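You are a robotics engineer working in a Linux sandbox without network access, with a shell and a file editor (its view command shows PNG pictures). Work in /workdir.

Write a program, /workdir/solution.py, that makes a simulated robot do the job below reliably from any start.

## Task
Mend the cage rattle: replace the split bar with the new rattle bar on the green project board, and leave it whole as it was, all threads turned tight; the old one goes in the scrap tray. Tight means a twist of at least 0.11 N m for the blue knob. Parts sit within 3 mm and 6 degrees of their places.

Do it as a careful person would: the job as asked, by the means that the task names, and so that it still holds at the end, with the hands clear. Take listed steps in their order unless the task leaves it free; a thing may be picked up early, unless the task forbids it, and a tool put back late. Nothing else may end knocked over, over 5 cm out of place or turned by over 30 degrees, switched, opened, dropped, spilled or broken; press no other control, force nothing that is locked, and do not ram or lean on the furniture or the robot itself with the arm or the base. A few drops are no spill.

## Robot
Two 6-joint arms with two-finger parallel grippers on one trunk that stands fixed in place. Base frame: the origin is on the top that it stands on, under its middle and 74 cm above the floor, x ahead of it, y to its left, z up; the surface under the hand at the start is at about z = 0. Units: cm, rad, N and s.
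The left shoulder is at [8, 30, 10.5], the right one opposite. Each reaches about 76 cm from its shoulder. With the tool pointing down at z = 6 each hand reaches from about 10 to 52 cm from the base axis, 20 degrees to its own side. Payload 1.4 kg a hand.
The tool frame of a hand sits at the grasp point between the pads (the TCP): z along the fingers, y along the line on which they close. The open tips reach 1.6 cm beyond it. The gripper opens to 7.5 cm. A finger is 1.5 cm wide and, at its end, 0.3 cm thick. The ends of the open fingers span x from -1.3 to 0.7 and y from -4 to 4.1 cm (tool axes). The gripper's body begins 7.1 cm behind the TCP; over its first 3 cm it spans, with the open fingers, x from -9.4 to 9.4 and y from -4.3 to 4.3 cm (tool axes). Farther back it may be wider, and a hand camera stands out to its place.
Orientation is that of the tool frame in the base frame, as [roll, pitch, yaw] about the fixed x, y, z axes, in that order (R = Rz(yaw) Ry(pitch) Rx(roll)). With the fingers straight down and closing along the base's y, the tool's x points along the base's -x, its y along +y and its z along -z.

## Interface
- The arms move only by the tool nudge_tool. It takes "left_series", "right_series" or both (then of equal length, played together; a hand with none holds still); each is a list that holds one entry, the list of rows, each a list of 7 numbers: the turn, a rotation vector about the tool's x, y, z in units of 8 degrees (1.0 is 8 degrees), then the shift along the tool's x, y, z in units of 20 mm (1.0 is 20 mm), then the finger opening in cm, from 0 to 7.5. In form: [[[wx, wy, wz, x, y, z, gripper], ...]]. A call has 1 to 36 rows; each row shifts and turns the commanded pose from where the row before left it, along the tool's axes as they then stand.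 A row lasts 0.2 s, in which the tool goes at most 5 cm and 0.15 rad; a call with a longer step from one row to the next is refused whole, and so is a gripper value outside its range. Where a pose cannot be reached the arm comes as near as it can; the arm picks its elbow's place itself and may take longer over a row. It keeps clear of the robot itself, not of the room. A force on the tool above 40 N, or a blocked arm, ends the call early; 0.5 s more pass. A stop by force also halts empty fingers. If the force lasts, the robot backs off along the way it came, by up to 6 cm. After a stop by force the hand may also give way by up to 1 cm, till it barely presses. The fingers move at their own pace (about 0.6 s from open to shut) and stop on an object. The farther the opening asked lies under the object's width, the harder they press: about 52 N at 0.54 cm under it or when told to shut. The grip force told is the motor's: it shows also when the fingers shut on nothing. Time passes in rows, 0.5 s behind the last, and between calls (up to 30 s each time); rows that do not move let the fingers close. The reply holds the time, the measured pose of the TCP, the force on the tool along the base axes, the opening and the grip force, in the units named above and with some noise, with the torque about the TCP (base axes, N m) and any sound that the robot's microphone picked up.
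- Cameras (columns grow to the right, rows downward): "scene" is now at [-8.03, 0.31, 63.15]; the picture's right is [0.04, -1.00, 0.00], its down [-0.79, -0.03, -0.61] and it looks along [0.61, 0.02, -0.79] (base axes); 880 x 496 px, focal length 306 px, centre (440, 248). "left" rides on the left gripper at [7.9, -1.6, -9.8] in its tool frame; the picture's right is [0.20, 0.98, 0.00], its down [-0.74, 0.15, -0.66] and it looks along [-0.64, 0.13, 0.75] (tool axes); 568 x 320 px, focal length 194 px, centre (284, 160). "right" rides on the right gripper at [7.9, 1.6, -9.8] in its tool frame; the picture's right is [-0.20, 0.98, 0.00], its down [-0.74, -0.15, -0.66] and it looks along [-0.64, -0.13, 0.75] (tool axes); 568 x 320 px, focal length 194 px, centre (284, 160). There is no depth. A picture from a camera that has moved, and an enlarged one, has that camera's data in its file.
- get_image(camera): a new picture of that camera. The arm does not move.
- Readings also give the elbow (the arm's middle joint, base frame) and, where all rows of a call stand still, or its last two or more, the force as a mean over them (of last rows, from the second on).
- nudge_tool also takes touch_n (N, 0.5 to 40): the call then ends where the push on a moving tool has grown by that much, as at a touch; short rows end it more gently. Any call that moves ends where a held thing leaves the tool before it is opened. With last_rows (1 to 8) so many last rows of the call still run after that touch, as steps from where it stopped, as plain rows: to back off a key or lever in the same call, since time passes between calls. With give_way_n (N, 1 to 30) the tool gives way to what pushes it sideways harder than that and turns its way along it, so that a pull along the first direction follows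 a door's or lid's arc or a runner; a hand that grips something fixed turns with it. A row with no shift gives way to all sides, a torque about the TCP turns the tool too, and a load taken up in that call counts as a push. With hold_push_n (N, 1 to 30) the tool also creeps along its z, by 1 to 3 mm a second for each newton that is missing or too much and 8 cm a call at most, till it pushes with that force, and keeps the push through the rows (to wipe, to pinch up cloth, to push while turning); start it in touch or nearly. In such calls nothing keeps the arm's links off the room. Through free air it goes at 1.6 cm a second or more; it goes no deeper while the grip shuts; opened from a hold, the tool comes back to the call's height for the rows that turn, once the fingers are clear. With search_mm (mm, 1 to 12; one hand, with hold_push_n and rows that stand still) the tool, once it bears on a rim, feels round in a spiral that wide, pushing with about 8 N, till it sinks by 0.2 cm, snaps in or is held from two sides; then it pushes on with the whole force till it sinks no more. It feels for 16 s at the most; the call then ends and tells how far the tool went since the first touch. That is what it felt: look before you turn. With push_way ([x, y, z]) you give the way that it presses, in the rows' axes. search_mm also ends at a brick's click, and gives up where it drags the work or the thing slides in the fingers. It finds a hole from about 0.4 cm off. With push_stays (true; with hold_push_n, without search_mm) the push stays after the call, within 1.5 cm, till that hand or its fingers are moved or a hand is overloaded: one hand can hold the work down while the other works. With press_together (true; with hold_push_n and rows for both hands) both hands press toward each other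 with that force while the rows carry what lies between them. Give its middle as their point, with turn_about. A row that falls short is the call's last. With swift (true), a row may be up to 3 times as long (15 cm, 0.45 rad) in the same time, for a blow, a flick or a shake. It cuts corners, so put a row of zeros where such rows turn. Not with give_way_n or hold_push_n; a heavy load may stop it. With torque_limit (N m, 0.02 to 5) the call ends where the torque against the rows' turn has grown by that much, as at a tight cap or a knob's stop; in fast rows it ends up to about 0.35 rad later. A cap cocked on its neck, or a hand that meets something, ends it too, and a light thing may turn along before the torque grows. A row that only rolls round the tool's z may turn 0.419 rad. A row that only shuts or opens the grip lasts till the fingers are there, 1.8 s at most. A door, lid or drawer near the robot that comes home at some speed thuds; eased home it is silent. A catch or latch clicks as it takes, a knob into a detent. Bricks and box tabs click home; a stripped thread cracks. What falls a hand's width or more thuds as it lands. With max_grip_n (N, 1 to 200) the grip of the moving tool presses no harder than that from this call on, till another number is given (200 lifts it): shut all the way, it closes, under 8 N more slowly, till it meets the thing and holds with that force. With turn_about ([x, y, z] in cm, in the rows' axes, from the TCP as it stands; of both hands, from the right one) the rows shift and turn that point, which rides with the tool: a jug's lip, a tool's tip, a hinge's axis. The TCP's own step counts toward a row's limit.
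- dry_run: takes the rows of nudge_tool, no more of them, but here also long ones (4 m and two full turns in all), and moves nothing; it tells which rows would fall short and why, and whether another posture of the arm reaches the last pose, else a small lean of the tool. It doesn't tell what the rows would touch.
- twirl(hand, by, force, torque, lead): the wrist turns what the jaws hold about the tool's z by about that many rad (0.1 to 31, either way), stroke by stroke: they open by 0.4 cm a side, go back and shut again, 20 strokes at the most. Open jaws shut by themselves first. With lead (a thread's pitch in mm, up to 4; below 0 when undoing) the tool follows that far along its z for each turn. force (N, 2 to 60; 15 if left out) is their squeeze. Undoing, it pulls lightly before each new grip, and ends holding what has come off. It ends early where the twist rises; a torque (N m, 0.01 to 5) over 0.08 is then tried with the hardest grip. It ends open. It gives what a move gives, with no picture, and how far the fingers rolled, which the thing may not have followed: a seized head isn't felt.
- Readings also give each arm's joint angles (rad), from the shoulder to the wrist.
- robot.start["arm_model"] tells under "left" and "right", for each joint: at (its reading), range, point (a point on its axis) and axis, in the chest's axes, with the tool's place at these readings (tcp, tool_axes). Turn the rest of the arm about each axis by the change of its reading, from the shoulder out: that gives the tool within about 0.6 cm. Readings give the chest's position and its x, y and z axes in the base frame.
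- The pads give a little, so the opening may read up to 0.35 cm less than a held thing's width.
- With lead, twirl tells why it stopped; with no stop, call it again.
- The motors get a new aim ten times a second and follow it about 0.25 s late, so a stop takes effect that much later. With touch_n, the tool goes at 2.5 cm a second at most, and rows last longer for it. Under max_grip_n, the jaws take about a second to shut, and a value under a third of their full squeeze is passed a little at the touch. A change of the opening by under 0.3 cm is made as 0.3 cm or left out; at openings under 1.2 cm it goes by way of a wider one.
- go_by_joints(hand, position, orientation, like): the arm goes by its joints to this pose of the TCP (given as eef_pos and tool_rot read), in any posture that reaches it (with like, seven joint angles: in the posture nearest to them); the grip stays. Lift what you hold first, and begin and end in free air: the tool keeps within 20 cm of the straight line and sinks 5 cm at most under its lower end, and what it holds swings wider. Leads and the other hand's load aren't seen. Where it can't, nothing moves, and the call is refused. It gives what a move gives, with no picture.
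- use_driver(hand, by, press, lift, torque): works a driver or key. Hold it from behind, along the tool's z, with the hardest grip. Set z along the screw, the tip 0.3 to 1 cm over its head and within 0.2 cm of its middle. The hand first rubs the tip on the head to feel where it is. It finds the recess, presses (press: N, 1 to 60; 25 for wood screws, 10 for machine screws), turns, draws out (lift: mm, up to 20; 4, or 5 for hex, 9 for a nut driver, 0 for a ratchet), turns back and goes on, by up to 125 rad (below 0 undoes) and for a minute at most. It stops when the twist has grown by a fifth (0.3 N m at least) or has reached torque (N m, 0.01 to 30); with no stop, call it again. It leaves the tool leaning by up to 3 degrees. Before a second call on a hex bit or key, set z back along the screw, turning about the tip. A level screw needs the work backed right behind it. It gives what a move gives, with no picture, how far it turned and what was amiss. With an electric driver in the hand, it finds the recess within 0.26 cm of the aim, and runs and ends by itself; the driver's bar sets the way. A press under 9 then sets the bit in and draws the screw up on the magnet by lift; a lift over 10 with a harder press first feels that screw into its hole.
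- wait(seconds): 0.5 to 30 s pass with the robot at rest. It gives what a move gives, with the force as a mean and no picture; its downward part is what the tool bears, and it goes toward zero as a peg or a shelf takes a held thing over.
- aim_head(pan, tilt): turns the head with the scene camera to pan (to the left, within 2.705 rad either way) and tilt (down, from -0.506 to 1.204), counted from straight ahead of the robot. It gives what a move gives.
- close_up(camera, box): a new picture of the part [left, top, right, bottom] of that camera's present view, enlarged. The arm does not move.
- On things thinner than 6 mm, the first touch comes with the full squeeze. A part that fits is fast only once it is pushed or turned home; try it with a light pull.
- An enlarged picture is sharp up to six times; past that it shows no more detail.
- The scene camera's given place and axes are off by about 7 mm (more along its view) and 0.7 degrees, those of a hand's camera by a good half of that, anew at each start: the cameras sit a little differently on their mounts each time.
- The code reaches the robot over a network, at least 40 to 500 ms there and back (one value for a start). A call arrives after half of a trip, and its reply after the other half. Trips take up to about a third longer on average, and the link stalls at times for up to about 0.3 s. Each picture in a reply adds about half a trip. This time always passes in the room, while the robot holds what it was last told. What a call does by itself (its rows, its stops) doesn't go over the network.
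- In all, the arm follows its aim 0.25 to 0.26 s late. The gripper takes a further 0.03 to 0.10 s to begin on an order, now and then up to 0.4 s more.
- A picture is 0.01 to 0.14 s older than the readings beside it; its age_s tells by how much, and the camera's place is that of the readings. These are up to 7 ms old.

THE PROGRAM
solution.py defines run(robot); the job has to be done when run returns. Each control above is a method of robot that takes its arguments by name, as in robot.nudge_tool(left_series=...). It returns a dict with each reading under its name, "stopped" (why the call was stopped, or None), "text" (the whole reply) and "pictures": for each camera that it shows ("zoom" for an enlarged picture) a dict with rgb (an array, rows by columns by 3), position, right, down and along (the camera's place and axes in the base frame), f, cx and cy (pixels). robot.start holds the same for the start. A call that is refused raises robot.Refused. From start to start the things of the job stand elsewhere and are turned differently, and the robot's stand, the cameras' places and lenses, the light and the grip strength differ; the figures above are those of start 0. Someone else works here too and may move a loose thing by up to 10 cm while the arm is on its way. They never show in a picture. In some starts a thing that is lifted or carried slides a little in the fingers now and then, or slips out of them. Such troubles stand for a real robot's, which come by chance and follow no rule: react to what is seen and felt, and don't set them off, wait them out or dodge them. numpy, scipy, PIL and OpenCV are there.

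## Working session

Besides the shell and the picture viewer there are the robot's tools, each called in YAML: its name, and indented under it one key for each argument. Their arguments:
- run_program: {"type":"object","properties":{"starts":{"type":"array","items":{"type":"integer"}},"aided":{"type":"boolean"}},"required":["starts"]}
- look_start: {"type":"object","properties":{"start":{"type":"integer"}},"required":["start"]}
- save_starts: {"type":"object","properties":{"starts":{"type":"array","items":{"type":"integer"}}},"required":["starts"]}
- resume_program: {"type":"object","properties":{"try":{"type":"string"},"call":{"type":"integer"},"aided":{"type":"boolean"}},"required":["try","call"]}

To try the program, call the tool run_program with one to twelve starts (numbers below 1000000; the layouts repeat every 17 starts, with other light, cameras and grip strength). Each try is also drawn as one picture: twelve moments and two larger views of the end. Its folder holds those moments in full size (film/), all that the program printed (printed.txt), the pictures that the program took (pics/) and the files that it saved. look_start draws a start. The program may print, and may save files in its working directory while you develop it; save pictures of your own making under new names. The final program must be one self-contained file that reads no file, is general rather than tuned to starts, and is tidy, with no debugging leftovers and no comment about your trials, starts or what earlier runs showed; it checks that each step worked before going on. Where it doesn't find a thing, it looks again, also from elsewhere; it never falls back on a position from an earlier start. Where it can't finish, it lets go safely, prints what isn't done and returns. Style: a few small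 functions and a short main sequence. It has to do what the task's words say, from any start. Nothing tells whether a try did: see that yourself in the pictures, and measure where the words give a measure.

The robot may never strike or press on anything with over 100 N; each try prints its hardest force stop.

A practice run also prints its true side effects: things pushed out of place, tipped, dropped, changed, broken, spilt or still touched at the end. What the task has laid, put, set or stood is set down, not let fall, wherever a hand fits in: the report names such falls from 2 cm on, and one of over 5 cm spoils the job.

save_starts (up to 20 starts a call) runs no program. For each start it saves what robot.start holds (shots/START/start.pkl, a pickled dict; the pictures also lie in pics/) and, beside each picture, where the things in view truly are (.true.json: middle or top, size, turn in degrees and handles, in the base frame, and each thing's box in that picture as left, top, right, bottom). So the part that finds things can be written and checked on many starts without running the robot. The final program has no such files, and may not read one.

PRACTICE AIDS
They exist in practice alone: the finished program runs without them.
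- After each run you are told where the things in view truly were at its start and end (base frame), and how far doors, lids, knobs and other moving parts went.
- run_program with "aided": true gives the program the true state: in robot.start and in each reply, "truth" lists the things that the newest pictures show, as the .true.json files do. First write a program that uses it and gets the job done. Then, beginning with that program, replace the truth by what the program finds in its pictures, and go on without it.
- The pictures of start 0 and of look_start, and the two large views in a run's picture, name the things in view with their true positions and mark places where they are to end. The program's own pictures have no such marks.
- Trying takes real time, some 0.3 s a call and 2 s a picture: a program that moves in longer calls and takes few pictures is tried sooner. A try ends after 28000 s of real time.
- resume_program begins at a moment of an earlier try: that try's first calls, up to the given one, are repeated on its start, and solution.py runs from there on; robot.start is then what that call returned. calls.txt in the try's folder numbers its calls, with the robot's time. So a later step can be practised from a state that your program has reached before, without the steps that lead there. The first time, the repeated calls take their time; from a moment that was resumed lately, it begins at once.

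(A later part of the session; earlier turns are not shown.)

```bash
cd /workdir; cat dev/job.py
```

```text
# ---------------------------------------------------------------- handling

# How a thing is held: where on it the pads close, how far beyond the TCP, the opening, its width and the squeeze.
Grasp = collections.namedtuple("Grasp", "height depth opening width squeeze")
KNOB_GRASP, TOP_GRASP = Grasp(1.05, 0.95, 4.4, 2.65, 40), Grasp(2.2, 1.1, 4.6, 3.0, 30)
BAR_GRASP, LYING_BAR_GRASP = Grasp(6.3, 0.6, 2.4, 0.95, 25), Grasp(6.3, 1.45, 2.4, 0.95, 25)
IN_HAND = (0.3, 0.3, 0.3, 0.06, 0.06, 0.06)


def grasp_of(thing):
    return {"knob": KNOB_GRASP, "top": TOP_GRASP}.get(thing.name, LYING_BAR_GRASP if thing.tilt > 1 else BAR_GRASP)


def grasp_option(thing, yaw, lean, cost):
    grasp = grasp_of(thing)
    tcp, axes = pinching(thing.point(grasp.height * UP), grasp.depth, yaw, lean)
    return cost, [(tcp + 3.5 * UP, axes), (tcp, axes)]


def shut_on(arm, thing):
    grasp = grasp_of(thing)
    arm.fingers(0, max_grip_n=grasp.squeeze)
    if abs(arm.width - grasp.width) > 0.4:
        arm.fingers(grasp.opening)
        raise Trouble(f"the {arm.hand} hand did not get hold of the {thing.name}")


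def take(bench, arm, key, plan):
    """Shuts the hand on a thing, in the pose that plan picks."""
    grasp = grasp_of(bench.thing(key))
    arm.opening = grasp.opening
    axes = bench.approach(arm, key, plan)[-1][1]
    for above in (1.3, 0.0):
        pinch = bench.thing(key).point(grasp.height * UP)
        arm.go([(pinch - grasp.depth * axes[:, 2] + above * UP, axes)], step=1.0)
        bench.refresh(key, bench.look(arm), (0.3, 0.3, 0, 0, 0, 0))
        pads = arm.tcp + grasp.depth * arm.axes[:, 2]
        arm.nudge(pads, bench.thing(key).point(grasp.height * UP) + above * UP, 0.1 + 0.1 * above)
    shut_on(arm, bench.thing(key))
    arm.hold(bench.forget(key))


def draw_up(bench, arm):
    """Lifts the load straight up till it is clear of its hole or of the post."""
    load = arm.load
    on_post = load.name in ("top", "knob") and flat(load.place - bench.foot.place) < 1.5
    rise = bench.foot.place[2] + POST_END + 0.7 - load.place[2] if on_post else 1.0 if load.name in ("top", "knob") else 2.2
    if rise > 0 and not arm.slide(load.place + rise * UP, stride=0.5):
        raise Trouble(f"the {load.name} does not come off")


def pick_up(bench, arm, key, leans, best_yaw=None):
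    """Takes a standing thing from above, unless the hand holds it already. The first of the leans is preferred."""
    def plan():
        thing = bench.thing(key)
        facing = arm.facing(thing.place)
        options = [grasp_option(thing, yaw, lean, 0.1 * abs(yaw - facing) + 0.3 * abs(lean - leans[0])
                                + (0 if best_yaw is None else 0.4 * abs(wrap(yaw - best_yaw))))
                   for yaw in facing + np.arange(-1.65, 1.66, 0.15) for lean in leans]
        return bench.choose(arm, options, grasp_of(thing).opening, key)

    if arm.grip is None:
        take(bench, arm, key, plan)
        draw_up(bench, arm)


def pick_up_lying(bench, key):
    """Takes a thing that lies on its side, the fingers leaning toward its lower end; gives the arm that holds it."""
    def plan():
        thing = bench.thing(key)
        ways = [thing] if key == "knob" else [thing, thing.posed(thing.point(BAR_LENGTH * UP), turn(np.pi * UP) @ thing.axes)]
        options = [grasp_option(way, bearing(-way.axes[:, 2]), lean, 0.6 - lean) for way in ways for lean in (0.6, 0.5, 0.4)]
        poses = bench.choose(arm, options, grasp_of(thing).opening, key)
        bench.note(key, min(ways, key=lambda way: way.axes[:, 2] @ poses[0][1][:, 2]))
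        return poses

    for arm in sorted((bench.left, bench.right), key=lambda arm: flat(bench.thing(key).place - arm.base)):
        try:
            plan()
        except Trouble:
            continue
        take(bench, arm, key, plan)
        arm.slide(arm.load.place + 1.5 * UP, stride=0.5)
        return arm
    raise Trouble(f"neither hand can get at the fallen {key}")


def check_load(bench, arm, views):
    """Measures how the thing sits in the hand; it may have slid or swung between the pads."""
    before, pads = arm.load, arm.tcp + arm.axes[:, 2]
    if arm.width < 0.5:
        raise Trouble(f"the {before.name} has slipped out of the {arm.hand} hand")
    thing, share = fit(before, views, IN_HAND, bench.others())
    if views and share < 0.55:
        swings = [turn(angle * arm.axes[:, 1]) for angle in (0, -0.15, 0.15, -0.3, 0.3)]
        guesses = [before.posed(pads + swing @ (before.place - pads) - sag * UP, swing @ before.axes)
                   for swing in swings for sag in (0, 0.6)]
        thing, share = max((fit(guess, views, IN_HAND, bench.others()) for guess in guesses), key=lambda pair: pair[1])
    LOG('  load', thing.name, thing.place, 'd', thing.place - before.place, 'axis', np.degrees(thing.axes[:2, 2]), 'share %.2f' % share)
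    if share > 0.3:
        arm.hold(thing)
    return share > 0.3


def righted(arm):
    """Tool axes that have the load upright, or as nearly so as leaves it lower than the gripper."""
    spin = arm.load.tilt * unit(np.cross(arm.load.axes[:, 2], UP) + 1e-9)
    turned = (turn(share * spin) @ arm.axes for share in np.arange(1, 0, -0.03))
    return next((axes for axes in turned if (hand_points(0) @ axes[2]).min() > (arm.grip.corners @ axes[2]).min()), arm.axes)


def let_go(arm, rise):
    thing, arm.grip = arm.load, None
    arm.fingers(grasp_of(thing).opening)
    arm.go([(arm.tcp + rise * UP, arm.axes)], step=1.0)


def set_down(arm, floor, axes):
    """Lowers the load, with the tool turned so, till it bears on a floor of that height."""
    place = at(arm.load.place, floor - ((arm.grip.corners - arm.grip.place) @ axes[2]).min())
    arm.go([(place + 0.5 * UP - axes @ arm.grip.place, axes)], step=1.0)
    arm.slide(place - 0.15 * UP, stride=0.2, force=6)


def park(bench, arm, distance):
    """Stands the load on a free spot of the board, about that far from the rattle and on the left hand's side."""
    load, cylinders, options, upright = arm.load, bench.obstacles(arm), [], righted(arm)
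    radius, yaw = load.posed(load.place, np.eye(3)).cylinders[0][2], bearing(upright[:, 1]) - np.pi / 2
    for spot in patch(bench.board.centre, BOARD_HALF[1], 2.0):
        if bench.board.holds(spot, radius + 0.7) and flat(spot - arm.base) > 23 and clearance(np.array([spot + UP]), cylinders) > radius + 3:
            for swing in np.arange(-2, 2.01, 0.5):
                axes = turn((arm.facing(spot) + swing - yaw) * UP) @ upright
                cost = 0.05 * abs(flat(spot - bench.foot.place) - distance) + 0.04 * flat(spot - bench.left.base) + 0.05 * abs(swing)
                options.append((cost, [(spot + z * UP - axes @ arm.grip.place, axes) for z in (1.5, 0, 4)]))
    bench.travel(arm, *bench.choose(arm, options, grasp_of(load).opening + 1.5)[0])
    check_load(bench, arm, bench.look(arm))
    set_down(arm, BOARD_Z, righted(arm))
    bench.note(load.name, arm.load.posed(at(arm.load.place, BOARD_Z), turn(arm.load.yaw * UP)))
    let_go(arm, 3.0)
    if not bench.refresh(load.name, bench.look(arm), least=0.6):
        bench.rest(arm)
        bench.find(load.name)


def watch(bench, arm, point, yaws):
    """Puts the hand where its camera looks at the point along one of these headings."""
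    arm.opening = 7.5
    options = [(abs(slant) + 0.1 * abs(wrap(yaw - arm.facing(point))) + 0.02 * back,
                [(at(point, 13) - back * heading(yaw + slant), pointing_down(yaw + slant, 0.7))])
               for yaw in yaws for slant in np.arange(-0.9, 0.91, 0.15) for back in (15, 19)]
    bench.travel(arm, *bench.choose(arm, options, arm.opening)[0])


# ---------------------------------------------------------------- holding the foot down

def fingertip_radius(bench):
    return flat(bench.right.tcp + 1.6 * bench.right.axes[:, 2] - bench.foot.place)


def holds_foot(bench):
    return bench.right.reading("contact_force")[2] > 10 and fingertip_radius(bench) < 3.2


def hold_foot(bench):
    """The right hand's shut fingers bear on the foot, between two bars."""
    def plan():
        options = []
        for socket in SOCKETS:
            inward = bearing(bench.foot.axes @ socket)
            for slant, aside, roll in itertools.product((0, -0.3, 0.3), (0, -0.2, 0.2), (1, -1)):
                tip = bench.foot.place + turn(inward * UP) @ [-2.5, aside, FOOT_TOP + 0.8]
                axes = pointing_down(inward + slant, 0.85) @ turn(roll * np.pi / 2 * UP)
                cost = 0.3 * abs(wrap(inward + slant - 1.25)) + 0.3 * abs(slant)
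                options.append((cost + 0.05 * (axes[2, 1] < 0), [(tip - back * axes[:, 2], axes) for back in (7, 4, 1.6)]))
        return bench.choose(arm, options, 0.0)

    arm = bench.right
    if holds_foot(bench):
        return
    bench.rest(bench.left)
    arm.fingers(0, max_grip_n=40)
    _, near, there = bench.approach(arm, "rattle", plan)
    arm.go([near])
    bench.look(arm)
    arm.go([there], step=1.0)
    arm.nudge(arm.tcp, there[0], 0.12)
    arm.go([(there[0] - 0.9 * UP, there[1])], step=0.3)
    arm.press(-21 * UP, 1.6)
    bench.refresh("rattle", bench.look(arm))
    LOG('HOLD', fingertip_radius(bench), arm.reading("contact_force"))
    if not holds_foot(bench):
        raise Trouble("the right hand finds no hold on the foot")


def release_foot(bench):
    arm = bench.right
    if arm.opening == 0 and arm.grip is None and fingertip_radius(bench) < 8:
        if arm.reading("contact_force")[2] < 9:
            arm.aimed = arm.angles
        arm.go([(arm.tcp + 1.4 * UP, arm.axes), (arm.tcp + 1.4 * UP - 7 * arm.axes[:, 2], arm.axes)], step=1.0)


# ---------------------------------------------------------------- turning the knob

def knob_arc(bench):
    """The widest stroke round the knob that the left hand can make, as poses counterclockwise from the knob's place."""
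    place = bench.foot.point(KNOB_SEAT * UP)
    options = [(-half + 0.7 * lean + 0.1 * abs(middle),
                [pinching(place + KNOB_GRASP.height * UP, KNOB_GRASP.depth, bench.left.facing(place) + middle + yaw, lean)
                 for yaw in np.linspace(-half, half, 5)])
               for half in (1.05, 0.9, 0.7, 0.5) for lean in (0.3, 0.4, 0.5, 0.6) for middle in (0, -0.3, 0.3)]
    return [(tcp - place, axes) for tcp, axes in bench.choose(bench.left, options, KNOB_GRASP.opening, "knob")]


def sweep_of(arc):
    return wrap(bearing(arc[-1][1][:, 1]) - bearing(arc[0][1][:, 1]))


def round_knob(bench, arc):
    return [(bench.thing("knob").place + offset, axes) for offset, axes in arc]


def reach_knob(bench, sense):
    """Brings the open left hand round the knob; gives the arc of a stroke, counterclockwise if sense is 1."""
    def plan():
        arc[:] = knob_arc(bench)[::sense]
        tcp, axes = round_knob(bench, arc)[0]
        return [(tcp + 3.5 * UP, axes), (tcp, axes)]

    arc, bench.left.opening = [], KNOB_GRASP.opening
    bench.left.go(bench.approach(bench.left, "knob", plan)[1:], step=1.0)
    bench.look(bench.left)
    return arc


def watch_knob(bench):
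    """How high the knob stands over its seat."""
    for _ in range(2):
        views = bench.look(bench.left, bench.right)
        if bench.refresh("rattle", views) and bench.refresh("knob", views, (0, 0, 0.3, 0, 0, 0), 0.5):
            LOG('RISE', round(fingertip_radius(bench), 2), round(bench.mounted["knob"].place[2] - KNOB_SEAT, 3))
            T(bench.robot, 'stroke', KN)
            if not holds_foot(bench):
                raise Trouble("the right hand has lost its hold on the foot")
            return bench.mounted["knob"].place[2] - KNOB_SEAT
    raise Trouble("the knob is not on the rattle")


def grip_knob(bench, arc):
    bench.left.nudge(bench.left.tcp, round_knob(bench, arc)[0][0], 0.2, tries=2)
    shut_on(bench.left, KNOB)
    bench.left.hold(bench.thing("knob"))


def twist(arm, angle, bear=0.0, **options):
    """Turns the load about its upright axis, aiming bear cm too low; tells why the turn stopped early, if it did."""
    centre, turns = arm.load.place, [turn(share * angle * UP) for share in (0, 0.25, 0.5, 0.75, 1)]
    return arm.follow([(centre + rotation @ (arm.tcp - centre) - bear * UP, rotation @ arm.axes) for rotation in turns],
                      rest=1, **options)


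def snug(arm, limit):
    """Bears on the knob and turns it on in short steps; True once the twist at the wrist has passed limit."""
    arm.go([(arm.tcp - 0.3 * UP, arm.axes)])
    centre, tcp, axes, twists = arm.load.place, arm.tcp, arm.axes, [0.0]
    for angle in np.arange(1, 9) * -0.1:
        arm.go([(centre + turn(angle * UP) @ (tcp - centre), turn(angle * UP) @ axes)], rest=3)
        twists.append(arm.reading("moment")[2])
        LOG('SNUG', arm.reading("moment")[2], round(limit, 2))
        if np.mean(twists[-2:]) > limit:
            return True
    return False


def stroke_back(bench, arc):
    arm = bench.left
    arm.grip = None
    arm.fingers(KNOB_GRASP.opening)
    arm.go([pose for pose in round_knob(bench, arc)[::-1]
            if np.trace(pose[1].T @ arc[0][1]) > np.trace(arm.axes.T @ arc[0][1]) + 0.02 or pose[1] is arc[0][1]])


def knob_is_free(bench):
    """Pulls lightly on the gripped knob and looks whether a gap opens between it and the top."""
    arm, start = bench.left, bench.left.load.place
    arm.slide(start + 0.5 * UP, stride=0.25, force=5)
    views = bench.look(arm, bench.right)
    knob, _ = fit(arm.load, views, (0.4, 0.4, 0.4, 0.06, 0.06, 0), [bench.rattle("knob")])
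    top, _ = fit(bench.thing("top"), views, (0.4, 0.4, 0.3, 0.06, 0.06, 0), [bench.rattle("knob", "top"), knob])
    gap = (knob.place - top.place) @ top.axes[:, 2] - (KNOB_SEAT - TOP_SEAT)
    LOG('GAP', round(gap, 2), knob.place, top.place, np.degrees(top.axes[:2, 2]), arm.load.place)
    if gap > 0.8:
        bench.mounted.pop("knob", None)
        arm.hold(knob)
        return True
    arm.slide(at(arm.load.place, start[2]), force=8)
    return False


def unscrew(bench):
    """Turns the knob off the post; the left hand is left holding it."""
    arc = reach_knob(bench, 1)
    for _ in range(int(70 / sweep_of(arc))):
        rise = watch_knob(bench)
        grip_knob(bench, arc)
        if twist(bench.left, sweep_of(arc), bear=0.3 * (rise < 0.45)):
            break
        if rise > 0.48 and knob_is_free(bench):
            return draw_up(bench, bench.left)
        stroke_back(bench, arc)
    raise Trouble("the knob does not come loose")


def screw_down(bench, arc):
    """Runs the knob down in long strokes, then tightens it in short steps."""
    arm, idle, close = bench.left, [], False
    for _ in range(int(80 / -sweep_of(arc))):
        rise = watch_knob(bench)
        grip_knob(bench, arc)
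        if close or rise < 0.06:
            tight = snug(arm, np.median(idle or [0.08]) + 0.2)
        else:
            tight, close = False, twist(arm, sweep_of(arc), bear=0.3, torque_limit=0.17) and rise < 0.15
            idle.append(arm.reading("moment")[2])
        stroke_back(bench, arc)
        if tight and watch_knob(bench) < 0.12:
            return arm.go([(arm.tcp + 3.5 * UP, arm.axes)], step=1.0)
    raise Trouble("the knob does not get tight")


# ---------------------------------------------------------------- the split bar

def cracks(bench, view):
    """For each bar of the rattle: how many spots of it look pale or dark rather than orange, and how many are seen."""
    insets = np.array([0.12, 0.25, 0.38, 0.5]) * view.scale(bench.foot.place)
    spots = [np.vstack([view.pixels(points) - inset * normals for inset in insets])
             for key in range(len(SOCKETS)) for _, points, normals in bench.thing(key).outline(view, bench.others(key))]
    level = 0.45 * np.nanmedian(sample(tone(view, "orange"), np.vstack(spots)))
    cracked = np.float32((tone(view, "orange") < level) & (view.rgb[..., 0] > view.rgb[..., 1]))
    return np.array([[np.nansum(sample(cracked, pixels)), len(pixels)] for pixels in spots])


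def spot_split_bar(bench):
    """The socket of the one bar that is not plain orange all along."""
    counts, middle = np.zeros((len(SOCKETS), 2)), 4 * UP
    for swing in (0.0, 0.6, -0.6, 0.3):
        watch(bench, bench.right, bench.foot.place, [bench.right.facing(bench.foot.place) + 0.9 + swing])
        for view in bench.look(bench.right):
            view = bench.right.close_up(view, bench.foot.place + middle, 13 * view.scale(bench.foot.place))
            if bench.refresh("rattle", [view], least=0.5):
                counts += cracks(bench, view)
                break
        else:
            bench.find("rattle")
            counts = cracks(bench, bench.scene(bench.foot.place + middle, 17))
        shares = counts[:, 0] / np.maximum(counts[:, 1], 100)
        LOG('DULL', 100 * shares, counts[:, 1])
        if shares.max() > 3 * np.sort(shares)[-2] + 0.025:
            return int(np.argmax(shares))
    raise Trouble("the split bar cannot be told from the others")


def outward(bench):
    return unit(at(bench.foot.axes @ SOCKETS[bench.gap], 0))


def lay_in_tray(bench, arm):
    """Rests the upright bar's lower end in the tray and lets it swing down between the loosened fingers."""
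    def plan():
        tray, options = bench.thing("tray").place, []
        for swing, lean in itertools.product(np.arange(-1.2, 1.3, 0.3), (0.1, 0.25, 0.4, 0.55)):
            yaw = arm.facing(tray) + swing
            axes, end = pointing_down(yaw, lean), tray - 4 * heading(yaw) + (TRAY_FLOOR + 0.25) * UP
            slope = np.arccos((axes @ arm.grip.axes)[2, 2])
            arc = [(end + (BAR_GRASP.height - 0.1) * (np.sin(angle) * heading(yaw) + np.cos(angle) * UP)
                    - BAR_GRASP.depth * axes[:, 2], axes) for angle in np.linspace(slope, 1.39, 6)[1:]]
            first = end - axes @ arm.grip.place
            options.append((lean + 0.1 * abs(swing), [(first + 3 * UP, axes), (first, axes)] + arc))
        return bench.choose(arm, options, BAR_GRASP.opening, "tray")

    _, first, *arc = bench.approach(arm, "tray", plan)
    arm.go([(first[0] + 0.6 * UP, first[1])], step=1.0)
    arm.slide(arm.load.place + first[0] - arm.tcp, force=5)
    arm.fingers(0, max_grip_n=5)
    arm.go(arc, step=0.6)
    T(bench.robot, 'laid', ('split bar', 'scrap tray'))


def lower_into_tray(bench, arm):
    """Sets a bar that is held level on the tray's floor."""
    def plan():
        tray, middle = bench.thing("tray").place, arm.grip.point(BAR_LENGTH / 2 * UP)
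        turned = [(abs(yaw), turn(yaw * UP) @ arm.axes) for yaw in np.arange(-3, 3.01, 0.25)]
        options = [(0.1 * cost, [(tray + z * UP - axes @ middle, axes) for z in (4.5, 1)]) for cost, axes in turned]
        return bench.choose(arm, options, BAR_GRASP.opening, "tray")

    tcp, axes = bench.approach(arm, "tray", plan)[0]
    arm.go([(tcp, axes)])
    set_down(arm, bench.thing("tray").place[2] + TRAY_FLOOR, axes)


# ---------------------------------------------------------------- putting parts on the rattle

def placing_options(bench, arm, seat, yaws, hover):
    """Poses that have the load upright on a seat of the rattle, at these turns against the foot."""
    options = []
    for yaw in yaws:
        axes = bench.foot.axes @ turn(yaw * UP) @ arm.grip.axes.T
        tcp = bench.foot.point(seat) - axes @ arm.grip.place
        swing = wrap(bearing(axes[:, 1]) - np.pi / 2 - arm.facing(tcp))
        options += [(0.1 * abs(swing), [(tcp + hover * UP, axes), (tcp, axes)])] * int(abs(swing) < 1.9)
    return options


def sight_load(bench, arm):
    """Measures the rattle and the load with both hands' cameras."""
    views = bench.look(arm, bench.right)
    if not bench.refresh("rattle", views):
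        raise Trouble("the rattle is not where it was")
    if not check_load(bench, arm, views):
        raise Trouble(f"the {arm.grip.name} is not to be seen in the hand")


def aim_load(bench, arm, seat, height, yaw=None, lean=0.03):
    """Brings the load down to stand that high over a seat, at this turn against the foot, upright within lean."""
    sight_load(bench, arm)
    for _ in range(3):
        axes = turn((bench.foot.yaw + yaw) * UP) @ arm.grip.axes.T if yaw is not None else righted(arm) if arm.load.tilt > lean / 2 else arm.axes
        arm.go([(bench.foot.point(seat) + (height + 1.0) * UP - axes @ arm.grip.place, axes)], step=1.0)
        arm.slide(bench.foot.point(seat) + (height + 0.4) * UP, stride=0.25)
        sight_load(bench, arm)
        if arm.load.tilt < lean and (yaw is None or abs(wrap(arm.load.yaw - bench.foot.yaw - yaw)) < 0.03):
            break
    arm.slide(bench.foot.point(seat) + height * UP, stride=0.2)
    arm.nudge(arm.load.place, at(bench.foot.point(seat), arm.load.place[2]), 0.08, tries=5)


def goes_down(bench, arm, seat, height=0.0):
    """Lowers the load till it bears on something; True if it has then come down to that height over its seat."""
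    arm.slide(bench.foot.point(seat) + (height - 0.15) * UP, stride=0.25, force=6)
    sight_load(bench, arm)
    LOG('HOME', arm.load.place - bench.foot.point(seat))
    T(bench.robot, 'home')
    if np.linalg.norm(arm.load.place - bench.foot.point(seat) - height * UP) < 0.4:
        return True
    arm.slide(at(arm.load.place, bench.foot.point(seat)[2] + 1.6))
    return False


def over_post(bench, arm, yaw):
    """Threads the top over the post's end."""
    seat, clear = TOP_SEAT * UP, POST_END - TOP_SEAT
    for _ in range(4):
        aim_load(bench, arm, seat, clear + 0.2, yaw)
        if arm.slide(bench.foot.point(seat) + 2.3 * UP, force=6):
            return
        arm.slide(at(arm.load.place, bench.foot.point(seat)[2] + clear + 0.6))
    raise Trouble("the top does not go over the post")


def start_knob(bench):
    """Sets the knob on the post and turns it till its thread has caught; gives the arc of the strokes."""
    arm, seat, arc = bench.left, KNOB_SEAT * UP, knob_arc(bench)[::-1]
    pick_up(bench, arm, "knob", [np.arccos(-arc[0][1][2, 2])])
    for _ in range(4):
        bench.travel(arm, bench.foot.point(seat) + arc[0][0] + 2.0 * UP, arc[0][1])
        aim_load(bench, arm, seat, 0.95, lean=0.06)
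        if goes_down(bench, arm, seat, 0.5):
            bench.mounted["knob"] = KNOB.posed(seat + 0.55 * UP)
            twist(arm, sweep_of(arc))
            if not knob_is_free(bench):
                stroke_back(bench, arc)
                return arc
            draw_up(bench, arm)
    raise Trouble("the knob does not catch its thread")


# ---------------------------------------------------------------- the steps of the job

def survey(bench):
    """find the things on the board"""
    for arm in (bench.left, bench.right):
        for yaw in (0.6, 0.2, 1.0):
            side, arm.opening = np.sign(arm.base[1]), 7.5
            arm.go([(arm.base + [27, side, 15], pointing_down(yaw * side))])
            if arm.find_fingers():
                break
        else:
            raise Trouble(f"the {arm.hand} camera does not see its fingers")
    bench.find_board()
    bench.find("rattle", bench.rattle())
    bench.find("tray", TRAY)
    bench.note("block", BLOCK.posed(bench.find("new bar", SPARE_BAR).place))


def put_aside(bench, key, distance):
    if bench.left.grip is not None or flat(bench.thing(key).place - bench.foot.place) < 4:
        pick_up(bench, bench.left, key, (0.3, 0.45, 0.6))
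        park(bench, bench.left, distance)


def take_knob_off(bench):
    """take the knob off"""
    if "knob" in bench.mounted:
        hold_foot(bench)
        unscrew(bench)
    put_aside(bench, "knob", 22)


def take_top_off(bench):
    """take the top off"""
    put_aside(bench, "top", 11)


def scrap_split_bar(bench):
    """lay the split bar in the scrap tray"""
    bench.rest(bench.left)
    release_foot(bench)
    if bench.gap is None:
        bench.gap = spot_split_bar(bench)
        bench.mounted["split bar"] = bench.mounted.pop(bench.gap).named("split bar")
    arm = bench.right if bench.left.grip is None else bench.left
    if arm.grip is None and bench.thing("split bar").tilt > 1:
        if bench.in_tray(bench.thing("split bar").corners.mean(0)):
            return
        arm = pick_up_lying(bench, "split bar")
    if arm.grip is None:
        pick_up(bench, arm, "split bar", (0.75, 0.6, 0.45, 0.3, 0.15))
        bench.travel(arm, arm.tcp + 3.5 * outward(bench), arm.axes, margin=0.5)
    check_load(bench, arm, bench.look(arm))
    (lower_into_tray if arm.load.tilt > 1 else lay_in_tray)(bench, arm)
    bench.note("split bar", arm.load)
    let_go(arm, 7.0)
    bench.rest(arm)
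    if not bench.in_tray(bench.find("split bar", BAR).corners.mean(0)):
        raise Trouble("the split bar is not in the tray")


def fit_new_bar(bench):
    """stand the new bar in the free socket"""
    arm, seat, across = bench.left, SOCKETS[bench.gap], bearing(outward(bench)) + np.pi / 2
    watch(bench, bench.right, bench.foot.point(seat), [across, across + np.pi])
    pick_up(bench, arm, "new bar", (0.3, 0.15, 0.4))
    arm.grip = BAR.named("new bar").posed(arm.grip.place, arm.grip.axes)
    tcp, axes = bench.choose(arm, placing_options(bench, arm, seat, np.arange(0, 6.28, 0.1), 2.3), BAR_GRASP.opening)[0]
    bench.travel(arm, tcp + 3.5 * outward(bench), axes)
    for _ in range(4):
        aim_load(bench, arm, seat, 1.2)
        if goes_down(bench, arm, seat):
            bench.mounted[bench.gap] = SEATED_BAR.posed(seat)
            return let_go(arm, 3.5)
    raise Trouble("the new bar does not go into its socket")


def put_top_back(bench):
    """put the top back"""
    arm, seat = bench.left, TOP_SEAT * UP
    hold_foot(bench)
    if arm.grip is None:
        pick_up(bench, arm, "top", (0.3, 0.45, 0.6), arm.facing(bench.foot.place) + bench.thing("top").yaw - bench.foot.yaw)
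    options = [(cost + 0.5 * (k > 0), poses) for k in range(5)
               for cost, poses in placing_options(bench, arm, seat, [k * 2 * np.pi / 5], POST_END - TOP_SEAT + 0.8)]
    tcp, axes = bench.choose(arm, options, TOP_GRASP.opening)[0]
    yaw = bearing((axes @ arm.grip.axes)[:, 0]) - bench.foot.yaw
    bench.travel(arm, tcp, axes)
    over_post(bench, arm, yaw)
    for change in np.radians([0, 7, -7, 14, -14, 21, -21, 28, -28, 35]):
        aim_load(bench, arm, seat, 1.3, yaw + change)
        if goes_down(bench, arm, seat):
            bench.mounted["top"] = TOP.posed(seat)
            return let_go(arm, 3.5)
    raise Trouble("the top does not go down on the bars")


def put_knob_back(bench):
    """screw the knob on tight"""
    hold_foot(bench)
    screw_down(bench, reach_knob(bench, -1) if "knob" in bench.mounted else start_knob(bench))


def finish(bench):
    """take the hands clear and see that the rattle stands whole"""
    bench.rest(bench.left)
    release_foot(bench)
    bench.rest(bench.right)
    bench.find("rattle")


STEPS = [survey, take_knob_off, take_top_off, scrap_split_bar, fit_new_bar, put_top_back, put_knob_back, finish]


# ---------------------------------------------------------------- mishaps

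def clear_hands(bench):
    """Takes both hands off the work, with what they still hold."""
    for arm in (bench.left, bench.right):
        if arm.grip is None:
            continue
        if arm.grip.name in bench.mounted:
            let_go(arm, 0.5)
        elif arm.width < 0.5:
            bench.lost[arm.grip.name] = arm.load
            let_go(arm, 0.5)
        elif flat(arm.load.place - bench.foot.place) < 4 and arm.load.place[2] < bench.foot.place[2] + POST_END:
            draw_up(bench, arm)
    bench.rest(bench.left)
    release_foot(bench)
    bench.rest(bench.right)


def recover(bench):
    """After a mishap: looks anew where everything is, and stands up again what has fallen over."""
    clear_hands(bench)
    for key in ["rattle"] + [key for key in bench.loose if key != "block"]:
        bench.find(key)
    for key in list(bench.lost):
        bench.find(key, bench.lost[key])
        del bench.lost[key]
    for key in ("knob", "new bar"):
        if key in bench.loose and bench.loose[key].tilt > 1:
            pick_up_lying(bench, key)
        for arm in (bench.left, bench.right):
            if arm.grip is not None and arm.grip.name == key and abs(arm.grip.axes[2, 2]) < 0.75:
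                park(bench, arm, 15)
                bench.rest(arm)


def give_up(bench):
    """Sets down what the hands hold and takes them clear."""
    clear_hands(bench)
    for arm in (bench.left, bench.right):
        if arm.grip is not None:
            park(bench, arm, 15)
            bench.rest(arm)


def run(robot):
    robot = Counting(robot)  # dbg
    bench, steps, mishaps, upset = Bench(robot), list(STEPS), 0, False
    bench, steps = DEBUG(robot, bench, steps)  # dbg
    while steps and mishaps < 8:
        try:
            if upset and steps[0] is not survey:
                recover(bench)
            upset = False
            steps[0](bench)
            steps.pop(0)
            DONE(bench, steps)  # dbg
        except (Trouble, robot.Refused) as trouble:
            print(f"While trying to {steps[0].__doc__}: {trouble}.")
            LOG('TROUBLE', steps[0].__name__, trouble); T(robot, 'trouble')
            mishaps, upset = mishaps + 1, True
    if steps:
        try:
            give_up(bench)
        except (Trouble, robot.Refused) as trouble:
            print(f"While letting go: {trouble}.")
        print("Not done: " + "; ".join(step.__doc__ for step in steps) + ".")
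    else:
        print("The rattle is mended, its knob is tight and the split bar lies in the scrap tray.")
```

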